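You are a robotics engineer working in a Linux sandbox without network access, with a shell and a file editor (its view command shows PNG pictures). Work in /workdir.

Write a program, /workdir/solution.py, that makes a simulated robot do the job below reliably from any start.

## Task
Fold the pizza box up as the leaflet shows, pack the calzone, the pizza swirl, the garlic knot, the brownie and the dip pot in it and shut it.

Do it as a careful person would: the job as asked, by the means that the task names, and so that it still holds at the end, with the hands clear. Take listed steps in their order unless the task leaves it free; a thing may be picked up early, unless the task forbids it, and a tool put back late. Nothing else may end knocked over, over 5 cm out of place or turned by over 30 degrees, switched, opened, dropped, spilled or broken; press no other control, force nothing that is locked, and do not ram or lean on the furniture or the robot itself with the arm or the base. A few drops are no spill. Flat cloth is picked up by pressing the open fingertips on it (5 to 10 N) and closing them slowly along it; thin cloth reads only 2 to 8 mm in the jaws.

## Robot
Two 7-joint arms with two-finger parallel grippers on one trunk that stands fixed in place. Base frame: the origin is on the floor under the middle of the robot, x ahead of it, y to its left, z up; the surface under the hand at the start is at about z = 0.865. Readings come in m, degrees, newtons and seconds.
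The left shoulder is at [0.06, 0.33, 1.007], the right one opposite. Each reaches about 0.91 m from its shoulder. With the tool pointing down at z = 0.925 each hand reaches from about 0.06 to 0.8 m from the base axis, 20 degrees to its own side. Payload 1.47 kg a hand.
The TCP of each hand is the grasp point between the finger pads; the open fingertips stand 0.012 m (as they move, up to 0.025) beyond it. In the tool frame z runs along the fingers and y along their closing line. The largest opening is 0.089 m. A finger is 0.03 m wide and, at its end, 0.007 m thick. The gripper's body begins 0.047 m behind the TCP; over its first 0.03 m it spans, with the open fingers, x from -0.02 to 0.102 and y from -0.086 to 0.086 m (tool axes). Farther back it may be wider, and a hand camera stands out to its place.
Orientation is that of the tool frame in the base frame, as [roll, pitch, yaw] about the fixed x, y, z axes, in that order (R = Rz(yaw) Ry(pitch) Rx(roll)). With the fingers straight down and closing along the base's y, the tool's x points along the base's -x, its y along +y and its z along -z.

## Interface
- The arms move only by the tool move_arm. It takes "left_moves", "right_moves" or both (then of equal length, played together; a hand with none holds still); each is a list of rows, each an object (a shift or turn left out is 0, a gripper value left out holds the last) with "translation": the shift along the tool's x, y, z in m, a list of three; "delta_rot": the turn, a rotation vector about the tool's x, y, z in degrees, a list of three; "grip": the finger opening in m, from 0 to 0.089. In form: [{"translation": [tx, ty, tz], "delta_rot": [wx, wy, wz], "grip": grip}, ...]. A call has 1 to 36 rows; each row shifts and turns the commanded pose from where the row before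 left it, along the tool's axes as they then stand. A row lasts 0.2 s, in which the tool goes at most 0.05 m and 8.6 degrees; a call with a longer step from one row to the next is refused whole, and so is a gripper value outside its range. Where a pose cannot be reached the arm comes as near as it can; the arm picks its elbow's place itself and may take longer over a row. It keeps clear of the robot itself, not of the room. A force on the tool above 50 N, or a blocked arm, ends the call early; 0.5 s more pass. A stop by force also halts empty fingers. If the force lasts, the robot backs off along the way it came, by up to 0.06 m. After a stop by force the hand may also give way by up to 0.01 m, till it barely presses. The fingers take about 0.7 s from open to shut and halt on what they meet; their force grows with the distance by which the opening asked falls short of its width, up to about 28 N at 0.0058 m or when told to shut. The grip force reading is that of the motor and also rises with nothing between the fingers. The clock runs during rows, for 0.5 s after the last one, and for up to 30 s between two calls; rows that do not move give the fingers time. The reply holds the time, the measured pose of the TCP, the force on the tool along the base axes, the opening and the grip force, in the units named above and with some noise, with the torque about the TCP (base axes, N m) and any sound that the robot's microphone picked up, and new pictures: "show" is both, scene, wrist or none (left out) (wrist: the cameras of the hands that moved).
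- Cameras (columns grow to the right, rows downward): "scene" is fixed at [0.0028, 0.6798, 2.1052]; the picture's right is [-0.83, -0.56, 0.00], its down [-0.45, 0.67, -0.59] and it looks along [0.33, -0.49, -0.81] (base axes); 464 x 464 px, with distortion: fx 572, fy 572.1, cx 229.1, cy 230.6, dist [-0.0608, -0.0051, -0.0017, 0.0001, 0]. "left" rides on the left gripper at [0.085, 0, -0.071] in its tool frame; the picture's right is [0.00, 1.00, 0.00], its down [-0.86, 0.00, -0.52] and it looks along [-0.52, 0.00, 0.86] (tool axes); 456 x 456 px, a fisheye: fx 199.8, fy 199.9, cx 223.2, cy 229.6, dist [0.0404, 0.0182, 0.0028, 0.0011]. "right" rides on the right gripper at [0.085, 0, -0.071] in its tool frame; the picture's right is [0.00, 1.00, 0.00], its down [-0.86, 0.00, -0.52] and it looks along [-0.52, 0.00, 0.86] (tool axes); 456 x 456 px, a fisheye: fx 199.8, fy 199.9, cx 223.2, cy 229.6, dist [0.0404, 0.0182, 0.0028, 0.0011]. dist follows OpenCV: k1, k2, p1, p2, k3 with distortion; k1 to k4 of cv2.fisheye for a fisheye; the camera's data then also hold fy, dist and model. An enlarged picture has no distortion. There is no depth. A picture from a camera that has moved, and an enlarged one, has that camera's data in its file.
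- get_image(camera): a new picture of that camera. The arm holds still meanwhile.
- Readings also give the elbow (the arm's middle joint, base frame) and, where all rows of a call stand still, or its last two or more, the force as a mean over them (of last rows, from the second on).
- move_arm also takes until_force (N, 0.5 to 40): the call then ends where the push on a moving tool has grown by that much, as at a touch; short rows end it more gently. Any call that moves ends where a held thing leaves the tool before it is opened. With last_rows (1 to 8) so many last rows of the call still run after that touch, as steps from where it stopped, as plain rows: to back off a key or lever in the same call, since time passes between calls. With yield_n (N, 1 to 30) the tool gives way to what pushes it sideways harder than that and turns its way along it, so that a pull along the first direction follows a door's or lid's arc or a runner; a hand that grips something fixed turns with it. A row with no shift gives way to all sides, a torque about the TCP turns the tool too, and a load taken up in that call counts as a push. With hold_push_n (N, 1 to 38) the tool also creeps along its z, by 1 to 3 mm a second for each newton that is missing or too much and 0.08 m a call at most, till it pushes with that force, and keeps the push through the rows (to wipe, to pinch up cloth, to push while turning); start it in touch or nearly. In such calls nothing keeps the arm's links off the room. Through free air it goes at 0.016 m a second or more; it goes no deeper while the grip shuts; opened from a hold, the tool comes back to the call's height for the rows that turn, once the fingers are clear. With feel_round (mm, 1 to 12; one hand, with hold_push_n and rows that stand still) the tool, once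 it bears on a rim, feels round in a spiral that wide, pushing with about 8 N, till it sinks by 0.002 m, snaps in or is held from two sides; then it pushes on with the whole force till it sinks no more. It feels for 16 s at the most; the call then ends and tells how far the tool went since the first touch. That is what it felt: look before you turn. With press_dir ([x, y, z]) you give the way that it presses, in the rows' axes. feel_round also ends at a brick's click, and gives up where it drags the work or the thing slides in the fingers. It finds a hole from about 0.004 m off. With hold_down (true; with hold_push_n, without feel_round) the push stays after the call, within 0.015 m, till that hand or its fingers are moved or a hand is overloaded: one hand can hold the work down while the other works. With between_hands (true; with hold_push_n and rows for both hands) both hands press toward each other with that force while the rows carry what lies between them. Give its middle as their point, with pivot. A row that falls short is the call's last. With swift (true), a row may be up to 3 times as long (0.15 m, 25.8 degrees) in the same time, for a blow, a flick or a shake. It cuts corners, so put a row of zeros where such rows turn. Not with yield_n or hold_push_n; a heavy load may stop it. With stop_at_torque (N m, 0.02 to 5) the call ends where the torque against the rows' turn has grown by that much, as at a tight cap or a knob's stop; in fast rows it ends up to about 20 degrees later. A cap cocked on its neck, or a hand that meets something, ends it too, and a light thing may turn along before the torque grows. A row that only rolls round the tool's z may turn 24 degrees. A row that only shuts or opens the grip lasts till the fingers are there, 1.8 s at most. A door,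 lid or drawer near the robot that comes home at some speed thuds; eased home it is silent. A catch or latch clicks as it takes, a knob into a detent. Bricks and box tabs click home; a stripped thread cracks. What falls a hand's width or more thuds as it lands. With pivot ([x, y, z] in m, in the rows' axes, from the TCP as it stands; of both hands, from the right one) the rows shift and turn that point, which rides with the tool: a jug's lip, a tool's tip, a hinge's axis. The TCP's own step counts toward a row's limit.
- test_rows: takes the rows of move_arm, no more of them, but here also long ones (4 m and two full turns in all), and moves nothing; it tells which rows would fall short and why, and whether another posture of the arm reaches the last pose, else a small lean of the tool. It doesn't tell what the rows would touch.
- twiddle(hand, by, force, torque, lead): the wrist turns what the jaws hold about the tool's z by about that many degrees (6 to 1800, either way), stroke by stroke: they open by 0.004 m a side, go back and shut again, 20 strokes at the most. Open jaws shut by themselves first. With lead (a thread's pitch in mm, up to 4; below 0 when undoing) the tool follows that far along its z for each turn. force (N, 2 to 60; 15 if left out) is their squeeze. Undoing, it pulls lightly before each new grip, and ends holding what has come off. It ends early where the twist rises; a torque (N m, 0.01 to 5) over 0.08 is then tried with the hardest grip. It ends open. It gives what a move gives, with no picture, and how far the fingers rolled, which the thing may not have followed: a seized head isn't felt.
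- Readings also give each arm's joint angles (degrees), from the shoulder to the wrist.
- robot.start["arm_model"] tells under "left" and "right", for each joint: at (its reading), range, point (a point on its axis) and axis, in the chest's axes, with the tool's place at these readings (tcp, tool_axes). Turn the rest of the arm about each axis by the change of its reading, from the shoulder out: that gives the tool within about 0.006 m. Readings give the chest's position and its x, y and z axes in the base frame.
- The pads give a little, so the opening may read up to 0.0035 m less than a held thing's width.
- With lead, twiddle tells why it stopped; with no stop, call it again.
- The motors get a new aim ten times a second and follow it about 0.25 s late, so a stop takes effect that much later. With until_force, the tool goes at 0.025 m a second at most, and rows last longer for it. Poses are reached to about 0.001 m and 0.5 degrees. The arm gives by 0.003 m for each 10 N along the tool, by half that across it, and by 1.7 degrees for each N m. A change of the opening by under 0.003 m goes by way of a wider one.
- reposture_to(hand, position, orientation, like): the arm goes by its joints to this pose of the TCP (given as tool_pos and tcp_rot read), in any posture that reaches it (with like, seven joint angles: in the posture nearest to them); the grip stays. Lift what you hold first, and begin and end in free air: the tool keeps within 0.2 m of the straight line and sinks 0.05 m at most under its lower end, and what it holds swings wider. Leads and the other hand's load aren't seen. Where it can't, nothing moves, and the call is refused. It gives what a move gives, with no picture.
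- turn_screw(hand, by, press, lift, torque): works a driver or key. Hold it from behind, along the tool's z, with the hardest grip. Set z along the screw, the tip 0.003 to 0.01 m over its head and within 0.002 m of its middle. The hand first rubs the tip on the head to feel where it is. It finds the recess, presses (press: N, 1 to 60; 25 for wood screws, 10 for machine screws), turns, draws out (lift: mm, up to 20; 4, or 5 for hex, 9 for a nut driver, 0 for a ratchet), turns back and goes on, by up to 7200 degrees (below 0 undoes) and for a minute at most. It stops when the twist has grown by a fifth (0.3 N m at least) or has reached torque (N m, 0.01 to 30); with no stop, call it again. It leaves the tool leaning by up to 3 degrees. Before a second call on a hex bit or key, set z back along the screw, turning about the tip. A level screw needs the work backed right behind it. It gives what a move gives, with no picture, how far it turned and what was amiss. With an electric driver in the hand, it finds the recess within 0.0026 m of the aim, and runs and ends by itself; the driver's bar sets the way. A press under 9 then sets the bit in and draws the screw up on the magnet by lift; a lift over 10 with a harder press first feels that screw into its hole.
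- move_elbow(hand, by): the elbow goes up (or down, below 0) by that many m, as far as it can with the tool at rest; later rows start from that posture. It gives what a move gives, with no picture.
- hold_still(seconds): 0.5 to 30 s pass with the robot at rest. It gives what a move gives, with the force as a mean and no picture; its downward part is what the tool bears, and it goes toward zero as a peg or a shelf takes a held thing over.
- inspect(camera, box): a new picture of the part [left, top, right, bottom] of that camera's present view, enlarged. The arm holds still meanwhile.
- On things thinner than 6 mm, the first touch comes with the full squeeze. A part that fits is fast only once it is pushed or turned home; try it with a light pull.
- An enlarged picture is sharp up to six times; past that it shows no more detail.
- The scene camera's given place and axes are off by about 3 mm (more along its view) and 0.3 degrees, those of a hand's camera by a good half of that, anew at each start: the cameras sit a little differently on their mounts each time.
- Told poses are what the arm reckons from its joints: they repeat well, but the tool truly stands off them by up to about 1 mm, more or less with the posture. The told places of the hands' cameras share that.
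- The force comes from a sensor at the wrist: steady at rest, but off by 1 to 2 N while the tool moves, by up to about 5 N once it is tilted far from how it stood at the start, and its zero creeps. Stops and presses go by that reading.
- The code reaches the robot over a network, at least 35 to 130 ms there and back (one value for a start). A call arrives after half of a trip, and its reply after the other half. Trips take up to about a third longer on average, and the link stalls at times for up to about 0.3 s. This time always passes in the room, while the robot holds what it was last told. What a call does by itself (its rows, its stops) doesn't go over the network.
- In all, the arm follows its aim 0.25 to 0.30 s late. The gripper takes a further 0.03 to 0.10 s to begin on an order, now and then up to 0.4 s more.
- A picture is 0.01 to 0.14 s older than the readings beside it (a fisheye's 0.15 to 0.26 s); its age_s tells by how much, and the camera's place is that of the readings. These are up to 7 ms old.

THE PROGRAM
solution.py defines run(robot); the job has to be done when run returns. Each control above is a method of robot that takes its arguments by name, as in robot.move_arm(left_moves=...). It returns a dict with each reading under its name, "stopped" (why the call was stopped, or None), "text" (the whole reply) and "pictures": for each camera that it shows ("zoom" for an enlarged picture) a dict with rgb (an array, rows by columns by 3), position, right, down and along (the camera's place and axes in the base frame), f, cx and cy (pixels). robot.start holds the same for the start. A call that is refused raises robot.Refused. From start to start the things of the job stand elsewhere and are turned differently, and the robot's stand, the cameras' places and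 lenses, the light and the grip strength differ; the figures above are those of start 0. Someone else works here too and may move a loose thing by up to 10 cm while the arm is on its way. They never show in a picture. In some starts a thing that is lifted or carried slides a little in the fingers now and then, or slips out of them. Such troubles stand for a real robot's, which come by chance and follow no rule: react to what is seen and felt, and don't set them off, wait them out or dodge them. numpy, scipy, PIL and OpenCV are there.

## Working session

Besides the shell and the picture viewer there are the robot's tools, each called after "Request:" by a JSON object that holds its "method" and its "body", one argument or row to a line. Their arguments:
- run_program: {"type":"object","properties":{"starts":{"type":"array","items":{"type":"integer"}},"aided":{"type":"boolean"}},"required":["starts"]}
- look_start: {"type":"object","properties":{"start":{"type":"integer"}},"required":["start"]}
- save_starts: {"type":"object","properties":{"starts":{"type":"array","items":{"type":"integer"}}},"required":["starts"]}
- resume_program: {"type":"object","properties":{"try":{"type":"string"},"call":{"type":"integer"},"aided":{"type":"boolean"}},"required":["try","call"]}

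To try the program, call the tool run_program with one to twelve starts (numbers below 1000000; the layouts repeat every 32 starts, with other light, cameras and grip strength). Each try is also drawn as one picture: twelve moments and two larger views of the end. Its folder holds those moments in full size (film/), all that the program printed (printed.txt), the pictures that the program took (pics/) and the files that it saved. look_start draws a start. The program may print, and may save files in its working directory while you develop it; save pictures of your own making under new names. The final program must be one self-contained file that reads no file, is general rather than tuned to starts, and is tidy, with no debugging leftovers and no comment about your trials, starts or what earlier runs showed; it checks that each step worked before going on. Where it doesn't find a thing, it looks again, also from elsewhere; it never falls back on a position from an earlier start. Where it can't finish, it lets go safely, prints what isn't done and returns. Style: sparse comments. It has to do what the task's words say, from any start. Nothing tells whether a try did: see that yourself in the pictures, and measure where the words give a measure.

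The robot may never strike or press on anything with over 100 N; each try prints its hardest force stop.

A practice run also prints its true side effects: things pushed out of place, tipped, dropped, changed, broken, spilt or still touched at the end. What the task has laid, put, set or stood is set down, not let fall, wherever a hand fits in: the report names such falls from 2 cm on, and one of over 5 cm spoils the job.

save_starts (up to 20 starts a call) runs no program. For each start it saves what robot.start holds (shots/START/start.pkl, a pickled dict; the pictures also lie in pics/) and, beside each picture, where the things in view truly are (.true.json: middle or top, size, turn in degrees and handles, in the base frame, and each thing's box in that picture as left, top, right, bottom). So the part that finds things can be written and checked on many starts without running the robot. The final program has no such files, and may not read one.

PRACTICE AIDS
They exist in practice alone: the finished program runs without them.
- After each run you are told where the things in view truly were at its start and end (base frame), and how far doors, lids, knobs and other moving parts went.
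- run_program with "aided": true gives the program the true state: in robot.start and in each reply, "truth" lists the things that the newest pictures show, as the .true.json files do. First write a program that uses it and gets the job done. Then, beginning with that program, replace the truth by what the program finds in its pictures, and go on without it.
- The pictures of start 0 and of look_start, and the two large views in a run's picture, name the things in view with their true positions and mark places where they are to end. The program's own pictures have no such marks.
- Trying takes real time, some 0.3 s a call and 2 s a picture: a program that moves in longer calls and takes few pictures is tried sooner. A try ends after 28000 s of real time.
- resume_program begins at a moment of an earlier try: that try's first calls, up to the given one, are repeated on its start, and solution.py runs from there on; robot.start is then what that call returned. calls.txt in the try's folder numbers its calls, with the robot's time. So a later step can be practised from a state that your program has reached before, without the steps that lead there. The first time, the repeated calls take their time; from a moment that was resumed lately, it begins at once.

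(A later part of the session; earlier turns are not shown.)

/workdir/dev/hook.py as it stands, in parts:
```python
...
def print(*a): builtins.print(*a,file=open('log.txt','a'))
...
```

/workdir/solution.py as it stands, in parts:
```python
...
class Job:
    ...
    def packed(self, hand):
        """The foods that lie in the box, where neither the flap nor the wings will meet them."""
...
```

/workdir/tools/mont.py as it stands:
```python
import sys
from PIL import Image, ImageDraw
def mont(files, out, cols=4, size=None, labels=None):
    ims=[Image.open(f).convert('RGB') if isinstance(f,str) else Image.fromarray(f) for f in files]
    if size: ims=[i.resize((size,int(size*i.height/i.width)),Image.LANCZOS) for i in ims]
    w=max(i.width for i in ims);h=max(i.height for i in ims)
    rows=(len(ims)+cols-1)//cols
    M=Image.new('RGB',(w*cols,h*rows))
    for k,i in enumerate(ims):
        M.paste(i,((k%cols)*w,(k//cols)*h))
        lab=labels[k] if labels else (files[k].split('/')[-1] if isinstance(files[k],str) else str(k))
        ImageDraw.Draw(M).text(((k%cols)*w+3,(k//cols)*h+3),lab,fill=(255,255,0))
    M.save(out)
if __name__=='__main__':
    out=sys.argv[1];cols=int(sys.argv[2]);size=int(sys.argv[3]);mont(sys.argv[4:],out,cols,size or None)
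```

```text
truly, at the start (base frame, m): pizza box middle [0.527, -0.24, 0.866], turned -61.0 degrees; calzone middle [0.473, 0.202, 0.888], turned -1.0 degrees; pizza box inside top [0.529, -0.239, 0.868], turned -61.0 degrees; pizza swirl middle [0.502, 0.045, 0.886], turned -91.0 degrees; garlic knot middle [0.42, 0.054, 0.888], turned -91.0 degrees; brownie middle [0.427, 0.132, 0.887], turned -91.0 degrees; dip pot middle [0.509, 0.125, 0.888], turned -91.0 degrees; pizza box left front ear middle [0.371, -0.201, 0.866], turned to -0.0 degrees (shut 90.0, open 0.0); pizza box left side middle [0.473, -0.144, 0.866], turned to 0.0 degrees (shut 90.0, open 0.0); serving board middle [0.467, 0.128, 0.871], turned -95.0 degrees; pizza box front wall middle [0.426, -0.297, 0.866], turned to -0.0 degrees (shut 90.0, open 0.0); pizza box wall top middle [0.403, -0.31, 0.866], turned to -0.0 degrees (shut 90.0, open 0.0); pizza box inner wall middle [0.379, -0.323, 0.866], turned to 0.0 degrees (shut 90.0, open 0.0); pizza box left back ear middle [0.574, -0.087, 0.866], turned to 0.0 degrees (shut 90.0, open 0.0); pizza box back wall middle [0.628, -0.183, 0.866], turned to -0.0 degrees (shut 90.0, open 0.0); pizza box right front ear middle [0.479, -0.394, 0.866], turned to -0.0 degrees (shut 90.0, open 0.0)
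truly, at the end (base frame, m): pizza box left lid wing middle [0.449, -0.101, 0.893], turned to 94.6 degrees (shut 90.0, open 0.0); pizza box right lid wing middle [0.446, -0.262, 0.893], turned to 94.0 degrees (shut 90.0, open 0.0); pizza box left side middle [0.444, -0.095, 0.891], turned to 91.5 degrees (shut 90.0, open 0.0); pizza box right side middle [0.441, -0.267, 0.891], turned to 90.3 degrees (shut 90.0, open 0.0); pizza box lid middle [0.45, -0.181, 0.912], turned to 94.3 degrees (shut 90.0, open 0.0); pizza box wall top middle [0.354, -0.18, 0.915], turned to 84.7 degrees (shut 90.0, open 0.0); pizza box back wall middle [0.535, -0.183, 0.891], turned to 87.5 degrees (shut 90.0, open 0.0); pizza box inner wall middle [0.358, -0.18, 0.891], turned to 94.5 degrees (shut 90.0, open 0.0); pizza box front wall middle [0.351, -0.18, 0.891], turned to 89.4 degrees (shut 90.0, open 0.0); serving board middle [0.467, 0.128, 0.871], turned -95.0 degrees; slice of bread middle [0.695, 0.19, 0.893], turned -80.0 degrees
truly, parts that move: pizza box left front ear turns from 90 (shut) to 0 (open) degrees: -0 at the start, -69.1 to 158.2 on the way, 89.6 at the end; pizza box left side turns from 90 (shut) to 0 (open) degrees: 0 at the start, 0 to 157.9 on the way, 91.5 at the end; pizza box front wall turns from 90 (shut) to 0 (open) degrees: -0 at the start, -0 to 90.5 on the way, 89.4 at the end; pizza box wall top turns from 90 (shut) to 0 (open) degrees: -0 at the start, -0 to 92.5 on the way, 84.7 at the end; pizza box inner wall turns from 90 (shut) to 0 (open) degrees: 0 at the start, 0 to 109.9 on the way, 94.5 at the end; pizza box left back ear turns from 90 (shut) to 0 (open) degrees: 0 at the start, -69.1 to 152.1 on the way, 89.5 at the end; pizza box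 back wall turns from 90 (shut) to 0 (open) degrees: -0 at the start, -0.5 to 90.5 on the way, 87.5 at the end; pizza box right front ear turns from 90 (shut) to 0 (open) degrees: -0 at the start, -69.2 to 157 on the way, 89.6 at the end
The box is folded, packed and shut.

start 175: the program ran to its end; ended at 623 s after 282 calls; force stops 1, the hardest at 50 N; side effects: none; picture: runs/075_start175/film.png
truly, at the start (base frame, m): pizza box middle [0.443, -0.168, 0.866], turned -102.0 degrees; calzone middle [0.436, 0.175, 0.888], turned -4.0 degrees; pizza box inside top [0.444, -0.169, 0.868], turned -102.0 degrees; pizza swirl middle [0.457, 0.017, 0.886], turned -94.0 degrees; garlic knot middle [0.376, 0.03, 0.888], turned -94.0 degrees; brownie middle [0.386, 0.108, 0.887], turned -94.0 degrees; dip pot middle [0.468, 0.097, 0.888], turned -94.0 degrees; pizza box front wall middle [0.329, -0.145, 0.866], turned to -0.0 degrees (shut 90.0, open 0.0); pizza box wall top middle [0.303, -0.139, 0.866], turned to -0.0 degrees (shut 90.0, open 0.0); pizza box right front ear middle [0.305, -0.252, 0.866], turned to -0.0 degrees (shut 90.0, open 0.0); pizza box inner wall middle [0.276, -0.133, 0.866], turned to -0.0 degrees (shut 90.0, open 0.0); pizza box right side middle [0.42, -0.277, 0.866], turned to 0.0 degrees (shut 90.0, open 0.0); pizza box left front ear middle [0.35, -0.036, 0.866], turned to -0.0 degrees (shut 90.0, open 0.0); pizza box left side middle [0.465, -0.06, 0.866], turned to 0.0 degrees (shut 90.0, open 0.0); pizza box back wall middle [0.556, -0.192, 0.866], turned to -0.0 degrees (shut 90.0, open 0.0); pizza box right back ear middle [0.533, -0.3, 0.866], turned to 0.0 degrees (shut 90.0, open 0.0)
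truly, at the end (base frame, m): pizza box right lid wing middle [0.435, -0.262, 0.893], turned to 94.6 degrees (shut 90.0, open 0.0); pizza box left lid wing middle [0.436, -0.101, 0.893], turned to 94.1 degrees (shut 90.0, open 0.0); pizza box right side middle [0.431, -0.268, 0.891], turned to 90.2 degrees (shut 90.0, open 0.0); pizza box left side middle [0.431, -0.095, 0.891], turned to 90.0 degrees (shut 90.0, open 0.0); pizza box lid middle [0.438, -0.182, 0.912], turned to 94.3 degrees (shut 90.0, open 0.0); pizza box wall top middle [0.343, -0.181, 0.915], turned to 84.7 degrees (shut 90.0, open 0.0); pizza box back wall middle [0.524, -0.182, 0.891], turned to 87.5 degrees (shut 90.0, open 0.0); pizza box lid flap middle [0.351, -0.181, 0.889], turned to 85.4 degrees (shut 90.0, open 0.0); pizza box inner wall middle [0.346, -0.181, 0.891], turned to 94.4 degrees (shut 90.0, open 0.0); pizza box front wall middle [0.339, -0.181, 0.891], turned to 89.4 degrees (shut 90.0, open 0.0); serving board middle [0.427, 0.104, 0.871], turned -98.0 degrees; slice of bread middle [0.645, 0.14, 0.893], turned -80.0 degrees; wooden board middle [0.735, 0.12, 0.876], turned -2.0 degrees; bread roll middle [0.795, 0.11, 0.91]
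truly, parts that move: pizza box front wall turns from 90 (shut) to 0 (open) degrees: -0 at the start, -0 to 90.5 on the way, 89.4 at the end; pizza box wall top turns from 90 (shut) to 0 (open) degrees: -0 at the start, -0 to 92.2 on the way, 84.7 at the end; pizza box right front ear turns from 90 (shut) to 0 (open) degrees: -0 at the start, -71.7 to 156.3 on the way, 89.6 at the end; pizza box inner wall turns from 90 (shut) to 0 (open) degrees: -0 at the start, -0 to 110.1 on the way, 94.4 at the end; pizza box right side turns from 90 (shut) to 0 (open) degrees: 0 at the start, 0 to 158.7 on the way, 90.2 at the end; pizza box left front ear turns from 90 (shut) to 0 (open) degrees: -0 at the start, -68.9 to 155.8 on the way, 89.6 at the end; pizza box left side turns from 90 (shut) to 0 (open) degrees: 0 at the start, 0 to 157.8 on the way, 90 at the end; pizza box back wall turns from 90 (shut) to 0 (open) degrees: -0 at the start, -0.2 to 90.5 on the way, 87.5 at the end
stopped in row 10 (left hand): the force on the tool passed its limit at 50 N (the readings are from after the stop); the commanded pose is now the measured one
The box is folded, packed and shut.

start 176: the program ran to its end; ended at 616 s after 276 calls; force stops 0; side effects: none; picture: runs/075_start176/film.png
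truly, at the start (base frame, m): pizza box middle [0.509, -0.239, 0.866], turned -114.0 degrees; calzone middle [0.442, 0.139, 0.888], turned -8.0 degrees; pizza box inside top [0.511, -0.24, 0.868], turned -114.0 degrees; pizza swirl middle [0.45, -0.02, 0.886], turned -98.0 degrees; garlic knot middle [0.37, -0.001, 0.888], turned -98.0 degrees; brownie middle [0.387, 0.076, 0.887], turned -98.0 degrees; dip pot middle [0.467, 0.058, 0.888], turned -98.0 degrees; pizza box inner wall middle [0.354, -0.17, 0.866], turned to 0.0 degrees (shut 90.0, open 0.0); pizza box wall top middle [0.379, -0.181, 0.866], turned to -0.0 degrees (shut 90.0, open 0.0); pizza box front wall middle [0.404, -0.192, 0.866], turned to -0.0 degrees (shut 90.0, open 0.0); pizza box right front ear middle [0.357, -0.292, 0.866], turned to -0.0 degrees (shut 90.0, open 0.0); pizza box left front ear middle [0.447, -0.09, 0.866], turned to -0.0 degrees (shut 90.0, open 0.0); serving board middle [0.426, 0.067, 0.871], turned -102.0 degrees; pizza box right side middle [0.464, -0.34, 0.866], turned to 0.0 degrees (shut 90.0, open 0.0); pizza box left side middle [0.555, -0.138, 0.866], turned to 0.0 degrees (shut 90.0, open 0.0); pizza box back wall middle [0.615, -0.286, 0.866], turned to -0.0 degrees (shut 90.0, open 0.0)
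truly, at the end (base frame, m): pizza box left lid wing middle [0.442, -0.102, 0.893], turned to 93.6 degrees (shut 90.0, open 0.0); pizza box right lid wing middle [0.439, -0.264, 0.893], turned to 93.5 degrees (shut 90.0, open 0.0); pizza box left side middle [0.438, -0.097, 0.891], turned to 91.3 degrees (shut 90.0, open 0.0); pizza box right side middle [0.434, -0.269, 0.891], turned to 91.5 degrees (shut 90.0, open 0.0); pizza box lid middle [0.443, -0.183, 0.912], turned to 94.3 degrees (shut 90.0, open 0.0); pizza box wall top middle [0.348, -0.181, 0.915], turned to 84.5 degrees (shut 90.0, open 0.0); pizza box back wall middle [0.529, -0.185, 0.891], turned to 87.5 degrees (shut 90.0, open 0.0); pizza box lid flap middle [0.356, -0.181, 0.889], turned to 85.4 degrees (shut 90.0, open 0.0); pizza box inner wall middle [0.351, -0.181, 0.892], turned to 94.6 degrees (shut 90.0, open 0.0); pizza box front wall middle [0.344, -0.181, 0.891], turned to 89.4 degrees (shut 90.0, open 0.0); serving board middle [0.426, 0.067, 0.871], turned -102.0 degrees; slice of bread middle [0.645, 0.14, 0.893], turned -80.0 degrees; wooden board middle [0.735, 0.12, 0.876], turned -2.0 degrees; bread roll middle [0.795, 0.11, 0.91]
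truly, parts that move: pizza box inner wall turns from 90 (shut) to 0 (open) degrees: 0 at the start, 0 to 102.1 on the way, 94.6 at the end; pizza box wall top turns from 90 (shut) to 0 (open) degrees: -0 at the start, -0 to 93.2 on the way, 84.5 at the end; pizza box front wall turns from 90 (shut) to 0 (open) degrees: -0 at the start, -0 to 90.5 on the way, 89.4 at the end; pizza box right front ear turns from 90 (shut) to 0 (open) degrees: -0 at the start, -68.3 to 158.1 on the way, 89.6 at the end; pizza box left front ear turns from 90 (shut) to 0 (open) degrees: -0 at the start, -66 to 157.9 on the way, 89.6 at the end; pizza box right side turns from 90 (shut) to 0 (open) degrees: 0 at the start, 0 to 157.6 on the way, 91.5 at the end; pizza box left side turns from 90 (shut) to 0 (open) degrees: 0 at the start, 0 to 157 on the way, 91.3 at the end; pizza box back wall turns from 90 (shut) to 0 (open) degrees: -0 at the start, -0.2 to 90.5 on the way, 87.5 at the end
The box is folded, packed and shut.

start 177: the program ran to its end; ended at 630 s after 276 calls; force stops 0; side effects: none; picture: runs/075_start177/film.png
truly, at the start (base frame, m): pizza box middle [0.473, -0.182, 0.866], turned -78.0 degrees; calzone middle [0.496, 0.226, 0.888], turned -5.0 degrees; pizza box inside top [0.475, -0.182, 0.868], turned -78.0 degrees; pizza swirl middle [0.515, 0.068, 0.886], turned -95.0 degrees; garlic knot middle [0.434, 0.082, 0.888], turned -95.0 degrees; brownie middle [0.445, 0.159, 0.887], turned -95.0 degrees; dip pot middle [0.527, 0.147, 0.888], turned -95.0 degrees; pizza box front wall middle [0.36, -0.207, 0.866], turned to -0.0 degrees (shut 90.0, open 0.0); pizza box wall top middle [0.333, -0.213, 0.866], turned to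 -0.0 degrees (shut 90.0, open 0.0); pizza box left front ear middle [0.335, -0.099, 0.866], turned to -0.0 degrees (shut 90.0, open 0.0); pizza box inner wall middle [0.307, -0.218, 0.866], turned to -0.0 degrees (shut 90.0, open 0.0); pizza box left side middle [0.45, -0.074, 0.866], turned to 0.0 degrees (shut 90.0, open 0.0); pizza box right front ear middle [0.382, -0.315, 0.866], turned to -0.0 degrees (shut 90.0, open 0.0); pizza box right side middle [0.497, -0.29, 0.866], turned to 0.0 degrees (shut 90.0, open 0.0); pizza box back wall middle [0.586, -0.157, 0.866], turned to -0.0 degrees (shut 90.0, open 0.0); pizza box left back ear middle [0.562, -0.05, 0.866], turned to 0.0 degrees (shut 90.0, open 0.0)
truly, at the end (base frame, m): pizza box right lid wing middle [0.437, -0.228, 0.894], turned to 94.2 degrees (shut 90.0, open 0.0); pizza box left lid wing middle [0.444, -0.067, 0.894], turned to 93.3 degrees (shut 90.0, open 0.0); pizza box right side middle [0.432, -0.234, 0.891], turned to 90.0 degrees (shut 90.0, open 0.0); pizza box left side middle [0.44, -0.061, 0.891], turned to 89.9 degrees (shut 90.0, open 0.0); pizza box lid middle [0.443, -0.148, 0.913], turned to 93.8 degrees (shut 90.0, open 0.0); pizza box wall top middle [0.348, -0.144, 0.915], turned to 81.6 degrees (shut 90.0, open 0.0); pizza box back wall middle [0.529, -0.151, 0.891], turned to 87.5 degrees (shut 90.0, open 0.0); pizza box lid flap middle [0.356, -0.144, 0.891], turned to 85.9 degrees (shut 90.0, open 0.0); pizza box inner wall middle [0.352, -0.144, 0.892], turned to 97.4 degrees (shut 90.0, open 0.0); pizza box front wall middle [0.344, -0.143, 0.891], turned to 89.5 degrees (shut 90.0, open 0.0); serving board middle [0.485, 0.153, 0.871], turned -99.0 degrees; slice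 of bread middle [0.695, 0.24, 0.893], turned -80.0 degrees
truly, parts that move: pizza box front wall turns from 90 (shut) to 0 (open) degrees: -0 at the start, -0 to 90.5 on the way, 89.5 at the end; pizza box wall top turns from 90 (shut) to 0 (open) degrees: -0 at the start, -0 to 92.6 on the way, 81.6 at the end; pizza box left front ear turns from 90 (shut) to 0 (open) degrees: -0 at the start, -64.8 to 156.7 on the way, 89.6 at the end; pizza box inner wall turns from 90 (shut) to 0 (open) degrees: -0 at the start, -0 to 109.5 on the way, 97.4 at the end; pizza box left side turns from 90 (shut) to 0 (open) degrees: 0 at the start, 0 to 156.6 on the way, 89.9 at the end; pizza box right front ear turns from 90 (shut) to 0 (open) degrees: -0 at the start, -71.3 to 155.3 on the way, 89.6 at the end; pizza box right side turns from 90 (shut) to 0 (open) degrees: 0 at the start, 0 to 158.5 on the way, 90 at the end; pizza box back wall turns from 90 (shut) to 0 (open) degrees: -0 at the start, -0.2 to 90.5 on the way, 87.5 at the end
The box is folded, packed and shut.

start 178: the program ran to its end; ended at 648 s after 302 calls; force stops 0; side effects: none; picture: runs/075_start178/film.png
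truly, at the start (base frame, m): pizza box middle [0.428, -0.23, 0.866], turned -85.0 degrees; calzone middle [0.391, 0.132, 0.888], turned -153.0 degrees; pizza box inside top [0.43, -0.23, 0.868], turned -85.0 degrees; pizza swirl middle [0.293, 0.257, 0.886], turned 117.0 degrees; garlic knot middle [0.369, 0.287, 0.888], turned 117.0 degrees; brownie middle [0.4, 0.216, 0.887], turned 117.0 degrees; dip pot middle [0.324, 0.184, 0.888], turned 117.0 degrees; pizza box left side middle [0.418, -0.12, 0.866], turned to 0.0 degrees (shut 90.0, open 0.0); serving board middle [0.363, 0.2, 0.871], turned 113.0 degrees; pizza box left front ear middle [0.301, -0.131, 0.866], turned to -0.0 degrees (shut 90.0, open 0.0); pizza box front wall middle [0.313, -0.24, 0.866], turned to -0.0 degrees (shut 90.0, open 0.0); pizza box wall top middle [0.285, -0.243, 0.866], turned to -0.0 degrees (shut 90.0, open 0.0); pizza box left back ear middle [0.533, -0.11, 0.866], turned to 0.0 degrees (shut 90.0, open 0.0); pizza box inner wall middle [0.258, -0.245, 0.866], turned to -0.0 degrees (shut 90.0, open 0.0); pizza box back wall middle [0.543, -0.22, 0.866], turned to -0.0 degrees (shut 90.0, open 0.0); pizza box right side middle [0.438, -0.34, 0.866], turned to 0.0 degrees (shut 90.0, open 0.0)
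truly, at the end (base frame, m): pizza box inside top [0.432, -0.182, 0.868], turned -90.0 degrees; pizza box left lid wing middle [0.435, -0.102, 0.894], turned to 95.2 degrees (shut 90.0, open 0.0); pizza box right lid wing middle [0.434, -0.263, 0.894], turned to 93.8 degrees (shut 90.0, open 0.0); pizza box left side middle [0.431, -0.096, 0.891], turned to 90.0 degrees (shut 90.0, open 0.0); pizza box right side middle [0.43, -0.268, 0.891], turned to 90.4 degrees (shut 90.0, open 0.0); pizza box lid middle [0.438, -0.182, 0.913], turned to 93.5 degrees (shut 90.0, open 0.0); pizza box wall top middle [0.342, -0.181, 0.915], turned to 86.1 degrees (shut 90.0, open 0.0); pizza box back wall middle [0.523, -0.183, 0.891], turned to 87.4 degrees (shut 90.0, open 0.0); pizza box lid flap middle [0.35, -0.181, 0.892], turned to 86.2 degrees (shut 90.0, open 0.0); pizza box inner wall middle [0.346, -0.181, 0.891], turned to 93.1 degrees (shut 90.0, open 0.0); pizza box front wall middle [0.339, -0.181, 0.891], turned to 89.4 degrees (shut 90.0, open 0.0); slice of bread middle [0.595, 0.19, 0.893], turned -80.0 degrees; serving board middle [0.363, 0.2, 0.871], turned 113.0 degrees; wooden board middle [0.685, 0.17, 0.876], turned -2.0 degrees; bread roll middle [0.745, 0.16, 0.91]
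truly, parts that move: pizza box left side turns from 90 (shut) to 0 (open) degrees: 0 at the start, 0 to 158.3 on the way, 90 at the end; pizza box left front ear turns from 90 (shut) to 0 (open) degrees: -0 at the start, -70.6 to 155.7 on the way, 89.6 at the end; pizza box front wall turns from 90 (shut) to 0 (open) degrees: -0 at the start, -0 to 90.5 on the way, 89.4 at the end; pizza box wall top turns from 90 (shut) to 0 (open) degrees: -0 at the start, -0 to 92.6 on the way, 86.1 at the end; pizza box left back ear turns from 90 (shut) to 0 (open) degrees: 0 at the start, -70.6 to 153.8 on the way, 89.4 at the end; pizza box inner wall turns from 90 (shut) to 0 (open) degrees: -0 at the start, -0 to 109.7 on the way, 93.1 at the end; pizza box back wall turns from 90 (shut) to 0 (open) degrees: -0 at the start, -0.2 to 90.5 on the way, 87.4 at the end; pizza box right side turns from 90 (shut) to 0 (open) degrees: 0 at the start, 0 to 158.2 on the way, 90.4 at the end
The box is folded, packed and shut.

start 179: the program ran to its end; ended at 602 s after 265 calls; force stops 0; side effects: none; picture: runs/075_start179/film.png
truly, at the start (base frame, m): pizza box middle [0.476, -0.103, 0.866], turned -96.0 degrees; calzone middle [0.463, 0.236, 0.888], turned 2.0 degrees; pizza box inside top [0.478, -0.103, 0.868], turned -96.0 degrees; pizza swirl middle [0.498, 0.081, 0.886], turned -88.0 degrees; garlic knot middle [0.416, 0.086, 0.888], turned -88.0 degrees; brownie middle [0.419, 0.164, 0.887], turned -88.0 degrees; dip pot middle [0.501, 0.161, 0.888], turned -88.0 degrees; pizza box front wall middle [0.361, -0.09, 0.866], turned to -0.0 degrees (shut 90.0, open 0.0); pizza box wall top middle [0.334, -0.087, 0.866], turned to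 -0.0 degrees (shut 90.0, open 0.0); pizza box inner wall middle [0.307, -0.084, 0.866], turned to -0.0 degrees (shut 90.0, open 0.0); pizza box right front ear middle [0.347, -0.199, 0.866], turned to -0.0 degrees (shut 90.0, open 0.0); pizza box left front ear middle [0.371, 0.02, 0.866], turned to -0.0 degrees (shut 90.0, open 0.0); pizza box right side middle [0.464, -0.213, 0.866], turned to 0.0 degrees (shut 90.0, open 0.0); pizza box left side middle [0.488, 0.007, 0.866], turned to 0.0 degrees (shut 90.0, open 0.0); serving board middle [0.459, 0.163, 0.871], turned -92.0 degrees; pizza box back wall middle [0.591, -0.115, 0.866], turned to -0.0 degrees (shut 90.0, open 0.0)
truly, at the end (base frame, m): pizza box left lid wing middle [0.439, -0.067, 0.894], turned to 93.8 degrees (shut 90.0, open 0.0); pizza box right lid wing middle [0.433, -0.228, 0.894], turned to 94.7 degrees (shut 90.0, open 0.0); pizza box left side middle [0.435, -0.061, 0.891], turned to 90.0 degrees (shut 90.0, open 0.0); pizza box right side middle [0.429, -0.233, 0.891], turned to 91.5 degrees (shut 90.0, open 0.0); pizza box lid middle [0.439, -0.148, 0.912], turned to 94.0 degrees (shut 90.0, open 0.0); pizza box wall top middle [0.343, -0.144, 0.915], turned to 83.9 degrees (shut 90.0, open 0.0); pizza box back wall middle [0.524, -0.151, 0.891], turned to 87.5 degrees (shut 90.0, open 0.0); pizza box inner wall middle [0.347, -0.144, 0.892], turned to 95.2 degrees (shut 90.0, open 0.0); pizza box front wall middle [0.34, -0.144, 0.891], turned to 89.4 degrees (shut 90.0, open 0.0); serving board middle [0.459, 0.163, 0.871], turned -92.0 degrees; slice of bread middle [0.695, 0.24, 0.893], turned -80.0 degrees
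truly, parts that move: pizza box front wall turns from 90 (shut) to 0 (open) degrees: -0 at the start, -0 to 90.5 on the way, 89.4 at the end; pizza box wall top turns from 90 (shut) to 0 (open) degrees: -0 at the start, -0 to 92.2 on the way, 83.9 at the end; pizza box inner wall turns from 90 (shut) to 0 (open) degrees: -0 at the start, -0 to 109.7 on the way, 95.2 at the end; pizza box right front ear turns from 90 (shut) to 0 (open) degrees: -0 at the start, -68.8 to 158.2 on the way, 89.6 at the end; pizza box left front ear turns from 90 (shut) to 0 (open) degrees: -0 at the start, -68.8 to 154.6 on the way, 89.6 at the end; pizza box right side turns from 90 (shut) to 0 (open) degrees: 0 at the start, 0 to 157.8 on the way, 91.5 at the end; pizza box left side turns from 90 (shut) to 0 (open) degrees: 0 at the start, 0 to 157.8 on the way, 90 at the end; pizza box back wall turns from 90 (shut) to 0 (open) degrees: -0 at the start, -0.2 to 90.5 on the way, 87.5 at the end
The box is folded, packed and shut.

start 180: the program ran to its end; ended at 617 s after 291 calls; force stops 0; side effects: none; picture: runs/075_start180/film.png
truly, at the start (base frame, m): pizza box middle [0.366, -0.21, 0.866], turned -99.0 degrees; calzone middle [0.386, -0.01, 0.888], turned -178.0 degrees; pizza box inside top [0.368, -0.21, 0.868], turned -99.0 degrees; pizza swirl middle [0.349, 0.144, 0.886], turned 92.0 degrees; garlic knot middle [0.43, 0.14, 0.888], turned 92.0 degrees; brownie middle [0.428, 0.062, 0.887], turned 92.0 degrees; dip pot middle [0.346, 0.064, 0.888], turned 92.0 degrees; pizza box left side middle [0.383, -0.101, 0.866], turned to 0.0 degrees (shut 90.0, open 0.0); pizza box front wall middle [0.252, -0.193, 0.866], turned to -0.0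 degrees (shut 90.0, open 0.0); pizza box left front ear middle [0.267, -0.083, 0.866], turned to -0.0 degrees (shut 90.0, open 0.0); pizza box left back ear middle [0.497, -0.118, 0.866], turned to 0.0 degrees (shut 90.0, open 0.0); pizza box wall top middle [0.225, -0.188, 0.866], turned to -0.0 degrees (shut 90.0, open 0.0); pizza box back wall middle [0.481, -0.228, 0.866], turned to -0.0 degrees (shut 90.0, open 0.0); pizza box inner wall middle [0.198, -0.184, 0.866], turned to -0.0 degrees (shut 90.0, open 0.0); pizza box right side middle [0.35, -0.32, 0.866], turned to 0.0 degrees (shut 90.0, open 0.0); serving board middle [0.388, 0.063, 0.871], turned 88.0 degrees
truly, at the end (base frame, m): pizza box left lid wing middle [0.437, -0.097, 0.893], turned to 94.4 degrees (shut 90.0, open 0.0); pizza box right lid wing middle [0.433, -0.259, 0.893], turned to 93.8 degrees (shut 90.0, open 0.0); pizza box left side middle [0.432, -0.091, 0.891], turned to 90.0 degrees (shut 90.0, open 0.0); pizza box right side middle [0.428, -0.264, 0.891], turned to 90.5 degrees (shut 90.0, open 0.0); pizza box lid middle [0.437, -0.178, 0.912], turned to 94.2 degrees (shut 90.0, open 0.0); pizza box wall top middle [0.342, -0.176, 0.915], turned to 82.9 degrees (shut 90.0, open 0.0); pizza box back wall middle [0.523, -0.18, 0.891], turned to 87.5 degrees (shut 90.0, open 0.0); pizza box lid flap middle [0.35, -0.176, 0.89], turned to 85.5 degrees (shut 90.0, open 0.0); pizza box inner wall middle [0.346, -0.176, 0.892], turned to 96.2 degrees (shut 90.0, open 0.0); pizza box front wall middle [0.339, -0.176, 0.891], turned to 89.4 degrees (shut 90.0, open 0.0); serving board middle [0.388, 0.063, 0.871], turned 88.0 degrees; slice of bread middle [0.595, 0.09, 0.893], turned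 -80.0 degrees; wooden board middle [0.685, 0.07, 0.876], turned -2.0 degrees; bread roll middle [0.745, 0.06, 0.91]; toaster browning dial middle [0.642, 0.27, 0.903], turned to 100.0 degrees (shut 0.0, open 250.0)
truly, parts that move: pizza box left side turns from 90 (shut) to 0 (open) degrees: 0 at the start, 0 to 158.1 on the way, 90 at the end; pizza box front wall turns from 90 (shut) to 0 (open) degrees: -0 at the start, -0 to 90.5 on the way, 89.4 at the end; pizza box left front ear turns from 90 (shut) to 0 (open) degrees: -0 at the start, -69.6 to 155.4 on the way, 89.6 at the end; pizza box left back ear turns from 90 (shut) to 0 (open) degrees: 0 at the start, -69.6 to 154.9 on the way, 89.4 at the end; pizza box wall top turns from 90 (shut) to 0 (open) degrees: -0 at the start, -0 to 92.1 on the way, 82.9 at the end; pizza box back wall turns from 90 (shut) to 0 (open) degrees: -0 at the start, -0.4 to 90.5 on the way, 87.5 at the end; pizza box inner wall turns from 90 (shut) to 0 (open) degrees: -0 at the start, -0 to 109.2 on the way, 96.2 at the end; pizza box right side turns from 90 (shut) to 0 (open) degrees: 0 at the start, 0 to 157.9 on the way, 90.5 at the end
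The box is folded, packed and shut.

start 181: the program ran to its end; ended at 645 s after 319 calls; force stops 0; side effects: none; picture: runs/075_start181/film.png
truly, at the start (base frame, m): pizza box middle [0.558, -0.221, 0.866], turned -96.0 degrees; calzone middle [0.492, 0.276, 0.888], turned -5.0 degrees; pizza box inside top [0.559, -0.221, 0.868], turned -96.0 degrees; pizza swirl middle [0.508, 0.117, 0.886], turned -95.0 degrees; garlic knot middle [0.427, 0.132, 0.888], turned -95.0 degrees; brownie middle [0.44, 0.209, 0.887], turned -95.0 degrees; dip pot middle [0.521, 0.196, 0.888], turned -95.0 degrees; pizza box left front ear middle [0.451, -0.099, 0.866], turned to -0.0 degrees (shut 90.0, open 0.0); pizza box inner wall middle [0.388, -0.204, 0.866], turned to 0.0 degrees (shut 90.0, open 0.0); pizza box wall top middle [0.415, -0.207, 0.866], turned to -0.0 degrees (shut 90.0, open 0.0); pizza box front wall middle [0.442, -0.21, 0.866], turned to -0.0 degrees (shut 90.0, open 0.0); serving board middle [0.479, 0.203, 0.871], turned -99.0 degrees; pizza box left side middle [0.568, -0.111, 0.866], turned to 0.0 degrees (shut 90.0, open 0.0); pizza box right front ear middle [0.43, -0.319, 0.866], turned to -0.0 degrees (shut 90.0, open 0.0); pizza box left back ear middle [0.683, -0.122, 0.866], turned to 0.0 degrees (shut 90.0, open 0.0); pizza box right side middle [0.547, -0.331, 0.866], turned to 0.0 degrees (shut 90.0, open 0.0)
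truly, at the end (base frame, m): pizza box left lid wing middle [0.449, -0.1, 0.894], turned to 94.1 degrees (shut 90.0, open 0.0); pizza box right lid wing middle [0.445, -0.261, 0.894], turned to 94.5 degrees (shut 90.0, open 0.0); pizza box left side middle [0.445, -0.094, 0.891], turned to 89.9 degrees (shut 90.0, open 0.0); pizza box right side middle [0.441, -0.267, 0.891], turned to 89.9 degrees (shut 90.0, open 0.0); pizza box lid middle [0.45, -0.18, 0.913], turned to 93.6 degrees (shut 90.0, open 0.0); pizza box wall top middle [0.354, -0.178, 0.915], turned to 82.8 degrees (shut 90.0, open 0.0); pizza box back wall middle [0.535, -0.182, 0.891], turned to 87.5 degrees (shut 90.0, open 0.0); pizza box inner wall middle [0.358, -0.178, 0.892], turned to 96.3 degrees (shut 90.0, open 0.0); pizza box front wall middle [0.351, -0.178, 0.891], turned to 89.4 degrees (shut 90.0, open 0.0); slice of bread middle [0.695, 0.09, 0.893], turned -80.0 degrees; serving board middle [0.479, 0.203, 0.871], turned -99.0 degrees; wooden board middle [0.785, 0.07, 0.876], turned -2.0 degrees; bread roll middle [0.845, 0.06, 0.91]
truly, parts that move: pizza box left front ear turns from 90 (shut) to 0 (open) degrees: -0 at the start, -67.7 to 158.1 on the way, 89.6 at the end; pizza box inner wall turns from 90 (shut) to 0 (open) degrees: 0 at the start, 0 to 110 on the way, 96.3 at the end; pizza box wall top turns from 90 (shut) to 0 (open) degrees: -0 at the start, -0 to 92.4 on the way, 82.8 at the end; pizza box front wall turns from 90 (shut) to 0 (open) degrees: -0 at the start, -0 to 90.5 on the way, 89.4 at the end; pizza box left side turns from 90 (shut) to 0 (open) degrees: 0 at the start, 0 to 157.5 on the way, 89.9 at the end; pizza box right front ear turns from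 90 (shut) to 0 (open) degrees: -0 at the start, -68 to 155.9 on the way, 89.6 at the end; pizza box left back ear turns from 90 (shut) to 0 (open) degrees: 0 at the start, -67.7 to 155.4 on the way, 89.4 at the end; pizza box right side turns from 90 (shut) to 0 (open) degrees: 0 at the start, 0 to 157.6 on the way, 89.9 at the end
Not in the box yet: calzone
The box is folded, packed and shut.

start 182: the program ran to its end; ended at 614 s after 270 calls; force stops 0; side effects: none; picture: runs/075_start182/film.png
truly, at the start (base frame, m): pizza box middle [0.443, -0.174, 0.866], turned -84.0 degrees; calzone middle [0.365, 0.169, 0.888], turned 4.0 degrees; pizza box inside top [0.445, -0.174, 0.868], turned -84.0 degrees; pizza swirl middle [0.406, 0.015, 0.886], turned -86.0 degrees; garlic knot middle [0.324, 0.018, 0.888], turned -86.0 degrees; brownie middle [0.324, 0.096, 0.887], turned -86.0 degrees; dip pot middle [0.406, 0.095, 0.888], turned -86.0 degrees; serving board middle [0.364, 0.096, 0.871], turned -90.0 degrees; pizza box front wall middle [0.328, -0.185, 0.866], turned to -0.0 degrees (shut 90.0, open 0.0); pizza box wall top middle [0.301, -0.188, 0.866], turned to -0.0 degrees (shut 90.0, open 0.0); pizza box left front ear middle [0.315, -0.076, 0.866], turned to -0.0 degrees (shut 90.0, open 0.0); pizza box inner wall middle [0.274, -0.191, 0.866], turned to 0.0 degrees (shut 90.0, open 0.0); pizza box left side middle [0.432, -0.064, 0.866], turned to 0.0 degrees (shut 90.0, open 0.0); pizza box right front ear middle [0.337, -0.296, 0.866], turned to -0.0 degrees (shut 90.0, open 0.0); pizza box right side middle [0.454, -0.284, 0.866], turned to 0.0 degrees (shut 90.0, open 0.0); pizza box back wall middle [0.558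, -0.162, 0.866], turned to -0.0 degrees (shut 90.0, open 0.0)
truly, at the end (base frame, m): pizza box inside top [0.429, -0.184, 0.868], turned -92.0 degrees; pizza box left lid wing middle [0.433, -0.103, 0.895], turned to 93.0 degrees (shut 90.0, open 0.0); pizza box right lid wing middle [0.429, -0.265, 0.895], turned to 94.5 degrees (shut 90.0, open 0.0); pizza box left side middle [0.429, -0.098, 0.891], turned to 90.0 degrees (shut 90.0, open 0.0); pizza box right side middle [0.425, -0.27, 0.891], turned to 91.1 degrees (shut 90.0, open 0.0); pizza box lid middle [0.434, -0.184, 0.914], turned to 93.0 degrees (shut 90.0, open 0.0); pizza box wall top middle [0.338, -0.182, 0.915], turned to 87.5 degrees (shut 90.0, open 0.0); pizza box back wall middle [0.52, -0.187, 0.891], turned to 87.4 degrees (shut 90.0, open 0.0); pizza box lid flap middle [0.347, -0.182, 0.894], turned to 86.6 degrees (shut 90.0, open 0.0); pizza box inner wall middle [0.342, -0.182, 0.891], turned to 91.7 degrees (shut 90.0, open 0.0); pizza box front wall middle [0.335, -0.182, 0.891], turned to 89.4 degrees (shut 90.0, open 0.0); serving board middle [0.364, 0.096, 0.871], turned -90.0 degrees; slice of bread middle [0.595, 0.19, 0.893], turned -80.0 degrees; wooden board middle [0.685, 0.17, 0.876], turned -2.0 degrees; bread roll middle [0.745, 0.16, 0.91]
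truly, parts that move: pizza box front wall turns from 90 (shut) to 0 (open) degrees: -0 at the start, -0 to 90.5 on the way, 89.4 at the end; pizza box wall top turns from 90 (shut) to 0 (open) degrees: -0 at the start, -0 to 92.1 on the way, 87.5 at the end; pizza box left front ear turns from 90 (shut) to 0 (open) degrees: -0 at the start, -68.4 to 155.9 on the way, 89.6 at the end; pizza box inner wall turns from 90 (shut) to 0 (open) degrees: 0 at the start, 0 to 109.4 on the way, 91.7 at the end; pizza box left side turns from 90 (shut) to 0 (open) degrees: 0 at the start, 0 to 157.7 on the way, 90 at the end; pizza box right front ear turns from 90 (shut) to 0 (open) degrees: -0 at the start, -68.8 to 157.9 on the way, 89.6 at the end; pizza box right side turns from 90 (shut) to 0 (open) degrees: 0 at the start, 0 to 157.8 on the way, 91.1 at the end; pizza box back wall turns from 90 (shut) to 0 (open) degrees: -0 at the start, -0.6 to 90.5 on the way, 87.4 at the end
The box is folded, packed and shut.
```

```bash
cd /workdir; cmp solution.py runs/075_start182/solution.py && echo same; cp -r src dev/src_075; python3 - <<'E'
import glob,sys,re,os
sys.path.insert(0,'tools')
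from mont import mont
files=[];labs=[]
for s in [166,*range(172,183)]:
    p=sorted(glob.glob(f'runs/075_start{s}/pics/*.png'))
    files.append(p[-3]);labs.append(f'{s} {p[-3].split("/")[-1]}')
    print(s,len(p),' '.join(os.path.basename(x)[:5] for x in p[3:]))
mont(files,'/tmp/packed.png',4,380,labs)
p=sorted(glob.glob('runs/075_start181/pics/*.png'))
mont(p[31:-2],'/tmp/m.png',8,230)
E
sed -n 1,24p runs/075_start175/calls.txt | awk '{printf "%s:%s:%s  ", $1,$2,substr($4,1,4)} END{print ""}'; grep -n "#" solution.py | grep -v -- "-----" 
```

```text
same
166 68 001_l 002_r 008_l 009_r 024_l 025_r 034_l 035_r 050_l 051_r 067_l 068_r 083_l 084_r 092_l 093_r 097_l 098_r 113_l 114_r 128_l 129_r 142_l 143_r 152_l 153_r 160_l 161_r 177_l 178_r 181_l 184_l 187_l 199_l 200_l 202_l 205_l 208_l 216_l 222_l 223_l 229_r 231_r 239_r 246_r 247_r 252_l 254_l 262_l 269_l 270_l 274_l 276_l 287_l 295_l 296_l 299_l 301_l 309_l 316_l 317_l 319_l 320_l 343_l 344_r
172 61 001_l 002_r 007_l 008_r 023_l 024_r 033_l 034_r 049_l 050_r 066_l 067_r 082_l 083_r 091_l 092_r 096_l 097_r 112_l 113_r 127_l 128_r 141_l 142_r 149_l 150_r 166_l 167_r 171_l 176_r 178_r 188_r 194_r 195_r 199_r 201_r 210_r 216_r 217_r 220_r 223_r 233_r 240_r 241_r 245_r 247_r 255_r 261_r 262_r 267_r 269_r 277_r 283_r 284_r 287_r 288_r 310_l 311_r
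173 61 001_l 002_r 007_l 008_r 023_l 024_r 033_l 034_r 049_l 050_r 067_l 068_r 083_l 084_r 092_l 093_r 097_l 098_r 113_l 114_r 128_l 129_r 142_l 143_r 150_l 151_r 167_l 168_r 172_l 175_l 177_l 185_l 192_l 193_l 198_r 200_r 211_r 217_r 218_r 223_l 225_l 233_l 239_l 240_l 245_l 247_l 255_l 261_l 262_l 266_l 268_l 276_l 282_l 283_l 285_l 286_l 309_l 310_r
174 63 001_l 002_r 008_l 009_r 024_l 025_r 034_l 035_r 050_l 051_r 067_l 068_r 083_l 084_r 092_l 093_r 097_l 098_r 113_l 114_r 128_l 129_r 142_l 143_r 150_l 151_r 167_l 168_r 172_l 175_l 177_l 185_l 192_l 193_l 198_r 200_r 208_r 210_r 218_r 226_r 227_r 232_l 234_l 242_l 249_l 250_l 254_l 256_l 264_l 271_l 272_l 275_l 277_l 285_l 292_l 293_l 295_l 296_l 318_l 319_r
175 63 001_l 002_r 007_l 008_r 021_l 022_r 037_l 038_r 047_l 048_r 063_l 064_r 079_l 080_r 095_l 096_r 104_l 105_r 110_l 111_r 125_l 126_r 140_l 141_r 154_l 155_r 162_l 163_r 179_l 180_r 183_l 187_l 189_l 197_l 204_l 205_l 210_r 212_r 221_r 228_r 229_r 233_l 235_l 245_l 251_l 252_l 257_l 259_l 267_l 273_l 274_l 277_l 280_l 288_l 294_l 295_l 297_l 298_l 321_l 322_r
176 61 001_l 002_r 008_l 009_r 024_l 025_r 034_l 035_r 050_l 051_r 067_l 068_r 083_l 084_r 092_l 093_r 098_l 099_r 113_l 115_r 128_l 129_r 142_l 143_r 159_l 160_r 164_l 167_l 169_l 178_l 184_l 185_l 191_r 193_r 203_r 210_r 211_r 215_l 217_l 227_l 234_l 235_l 238_l 240_l 247_l 249_l 258_l 265_l 266_l 269_l 271_l 279_l 286_l 287_l 289_l 290_l 314_l 315_r
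177 61 001_l 002_r 007_l 008_r 023_l 024_r 033_l 034_r 049_l 050_r 066_l 067_r 082_l 083_r 091_l 092_r 096_l 097_r 112_l 113_r 127_l 128_r 141_l 142_r 155_l 156_r 172_l 173_r 176_l 179_l 182_l 190_l 197_l 198_l 203_r 205_r 214_r 220_r 221_r 226_l 228_l 237_l 244_l 245_l 249_l 251_l 260_l 266_l 267_l 270_l 273_l 281_l 287_l 288_l 290_l 291_l 314_l 315_r
178 66 001_l 002_r 006_l 007_r 022_l 023_r 032_l 033_r 048_l 049_r 066_l 067_r 082_l 083_r 091_l 092_r 096_l 097_r 113_l 114_r 128_l 129_r 142_l 143_r 150_l 151_r 167_l 168_r 172_l 175_l 177_l 185_l 192_l 193_l 198_r 200_r 209_r 215_r 216_r 222_l 224_l 232_l 241_l 242_l 246_l 248_l 262_l 270_l 271_l 274_l 276_l 288_l 294_l 295_l 298_l 300_l 309_l 315_l 316_l 318_l 319_l 342_l 343_r
179 59 001_l 002_r 007_l 008_r 023_l 024_r 033_l 034_r 049_l 050_r 067_l 068_r 083_l 084_r 092_l 093_r 098_l 099_r 113_l 114_r 128_l 129_r 142_l 143_r 159_l 160_r 164_l 167_l 169_l 177_l 184_l 185_l 190_r 193_r 201_r 207_r 208_r 214_l 216_l 225_l 232_l 233_l 237_l 239_l 249_l 255_l 256_l 259_l 261_l 270_l 276_l 277_l 279_l 280_l 303_l 304_r
180 63 001_l 002_r 006_l 007_r 022_l 023_r 032_l 033_r 048_l 049_r 066_l 067_r 082_l 083_r 091_l 092_r 096_l 097_r 113_l 114_r 128_l 129_r 142_l 143_r 150_l 151_r 167_l 168_r 172_l 175_l 177_l 185_l 192_l 193_l 198_r 200_r 209_r 215_r 216_r 222_l 224_l 244_l 246_l 254_l 260_l 261_l 266_l 268_l 276_l 282_l 283_l 287_l 289_l 297_l 303_l 304_l 306_l 307_l 330_l 331_r
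181 74 001_l 002_r 007_l 008_r 023_l 024_r 033_l 034_r 049_l 050_r 066_l 067_r 082_l 083_r 091_l 092_r 096_l 097_r 112_l 113_r 127_l 128_r 141_l 142_r 149_l 150_r 166_l 167_r 171_l 174_l 176_l 178_l 180_l 187_l 189_l 197_l 199_l 206_l 208_l 217_r 219_r 227_r 234_r 235_r 240_l 242_l 254_l 260_l 261_l 265_l 267_l 276_l 282_l 283_l 286_l 288_l 297_l 303_l 304_l 306_l 307_l 309_l 313_l 315_l 324_l 330_l 331_l 333_l 334_l 358_l 359_r
182 61 001_l 002_r 006_l 007_r 022_l 023_r 032_l 033_r 048_l 049_r 066_l 067_r 082_l 083_r 091_l 092_r 097_l 098_r 114_l 115_r 128_l 129_r 142_l 143_r 150_l 151_r 167_l 168_r 172_l 175_l 177_l 185_l 192_l 193_l 198_r 200_r 209_r 215_r 216_r 221_l 223_l 231_l 239_l 240_l 244_l 246_l 254_l 261_l 262_l 265_l 267_l 275_l 282_l 283_l 285_l 286_l 309_l 310_r
1:0.1:get_  2:0.2:get_  3:13.2:move  4:15.1:move  5:16.3:repo  6:16.4:get_  7:16.5:get_  8:20.8:move  9:22.2:move  10:23.4:move  11:25.0:move  12:27.4:move  13:28.5:move  14:29.8:move  15:31.3:move  16:32.9:move  17:33.0:get_  18:33.1:get_  19:36.4:move  20:37.8:move  21:39.1:move  22:40.6:move  23:46.8:move  24:51.6:move  
174:        # The gripper's white body, low in a hand camera's picture, shows the colour cast.
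376:# height: where the outline shows; shape: its power as a superellipse; squeeze: how far the jaws go past its width.
776:    # Looking
843:    # Folding
1044:        # With the elbow off to the inside, the lift would lead the wrist through its straight pose.
1075:    # Packing
1200:        # The lid's face shows from one end of the pot's axis only.
1235:                    # A finger stands on the board's edge: push the food clear with it.
1283:        # Low over the table, and high only to cross the wall, far from its corners.
1353:    # Shutting
1410:        # The walls of an open box look much like a lid that is nearly down; only the ring tells them apart.
1417:    # The whole job
```

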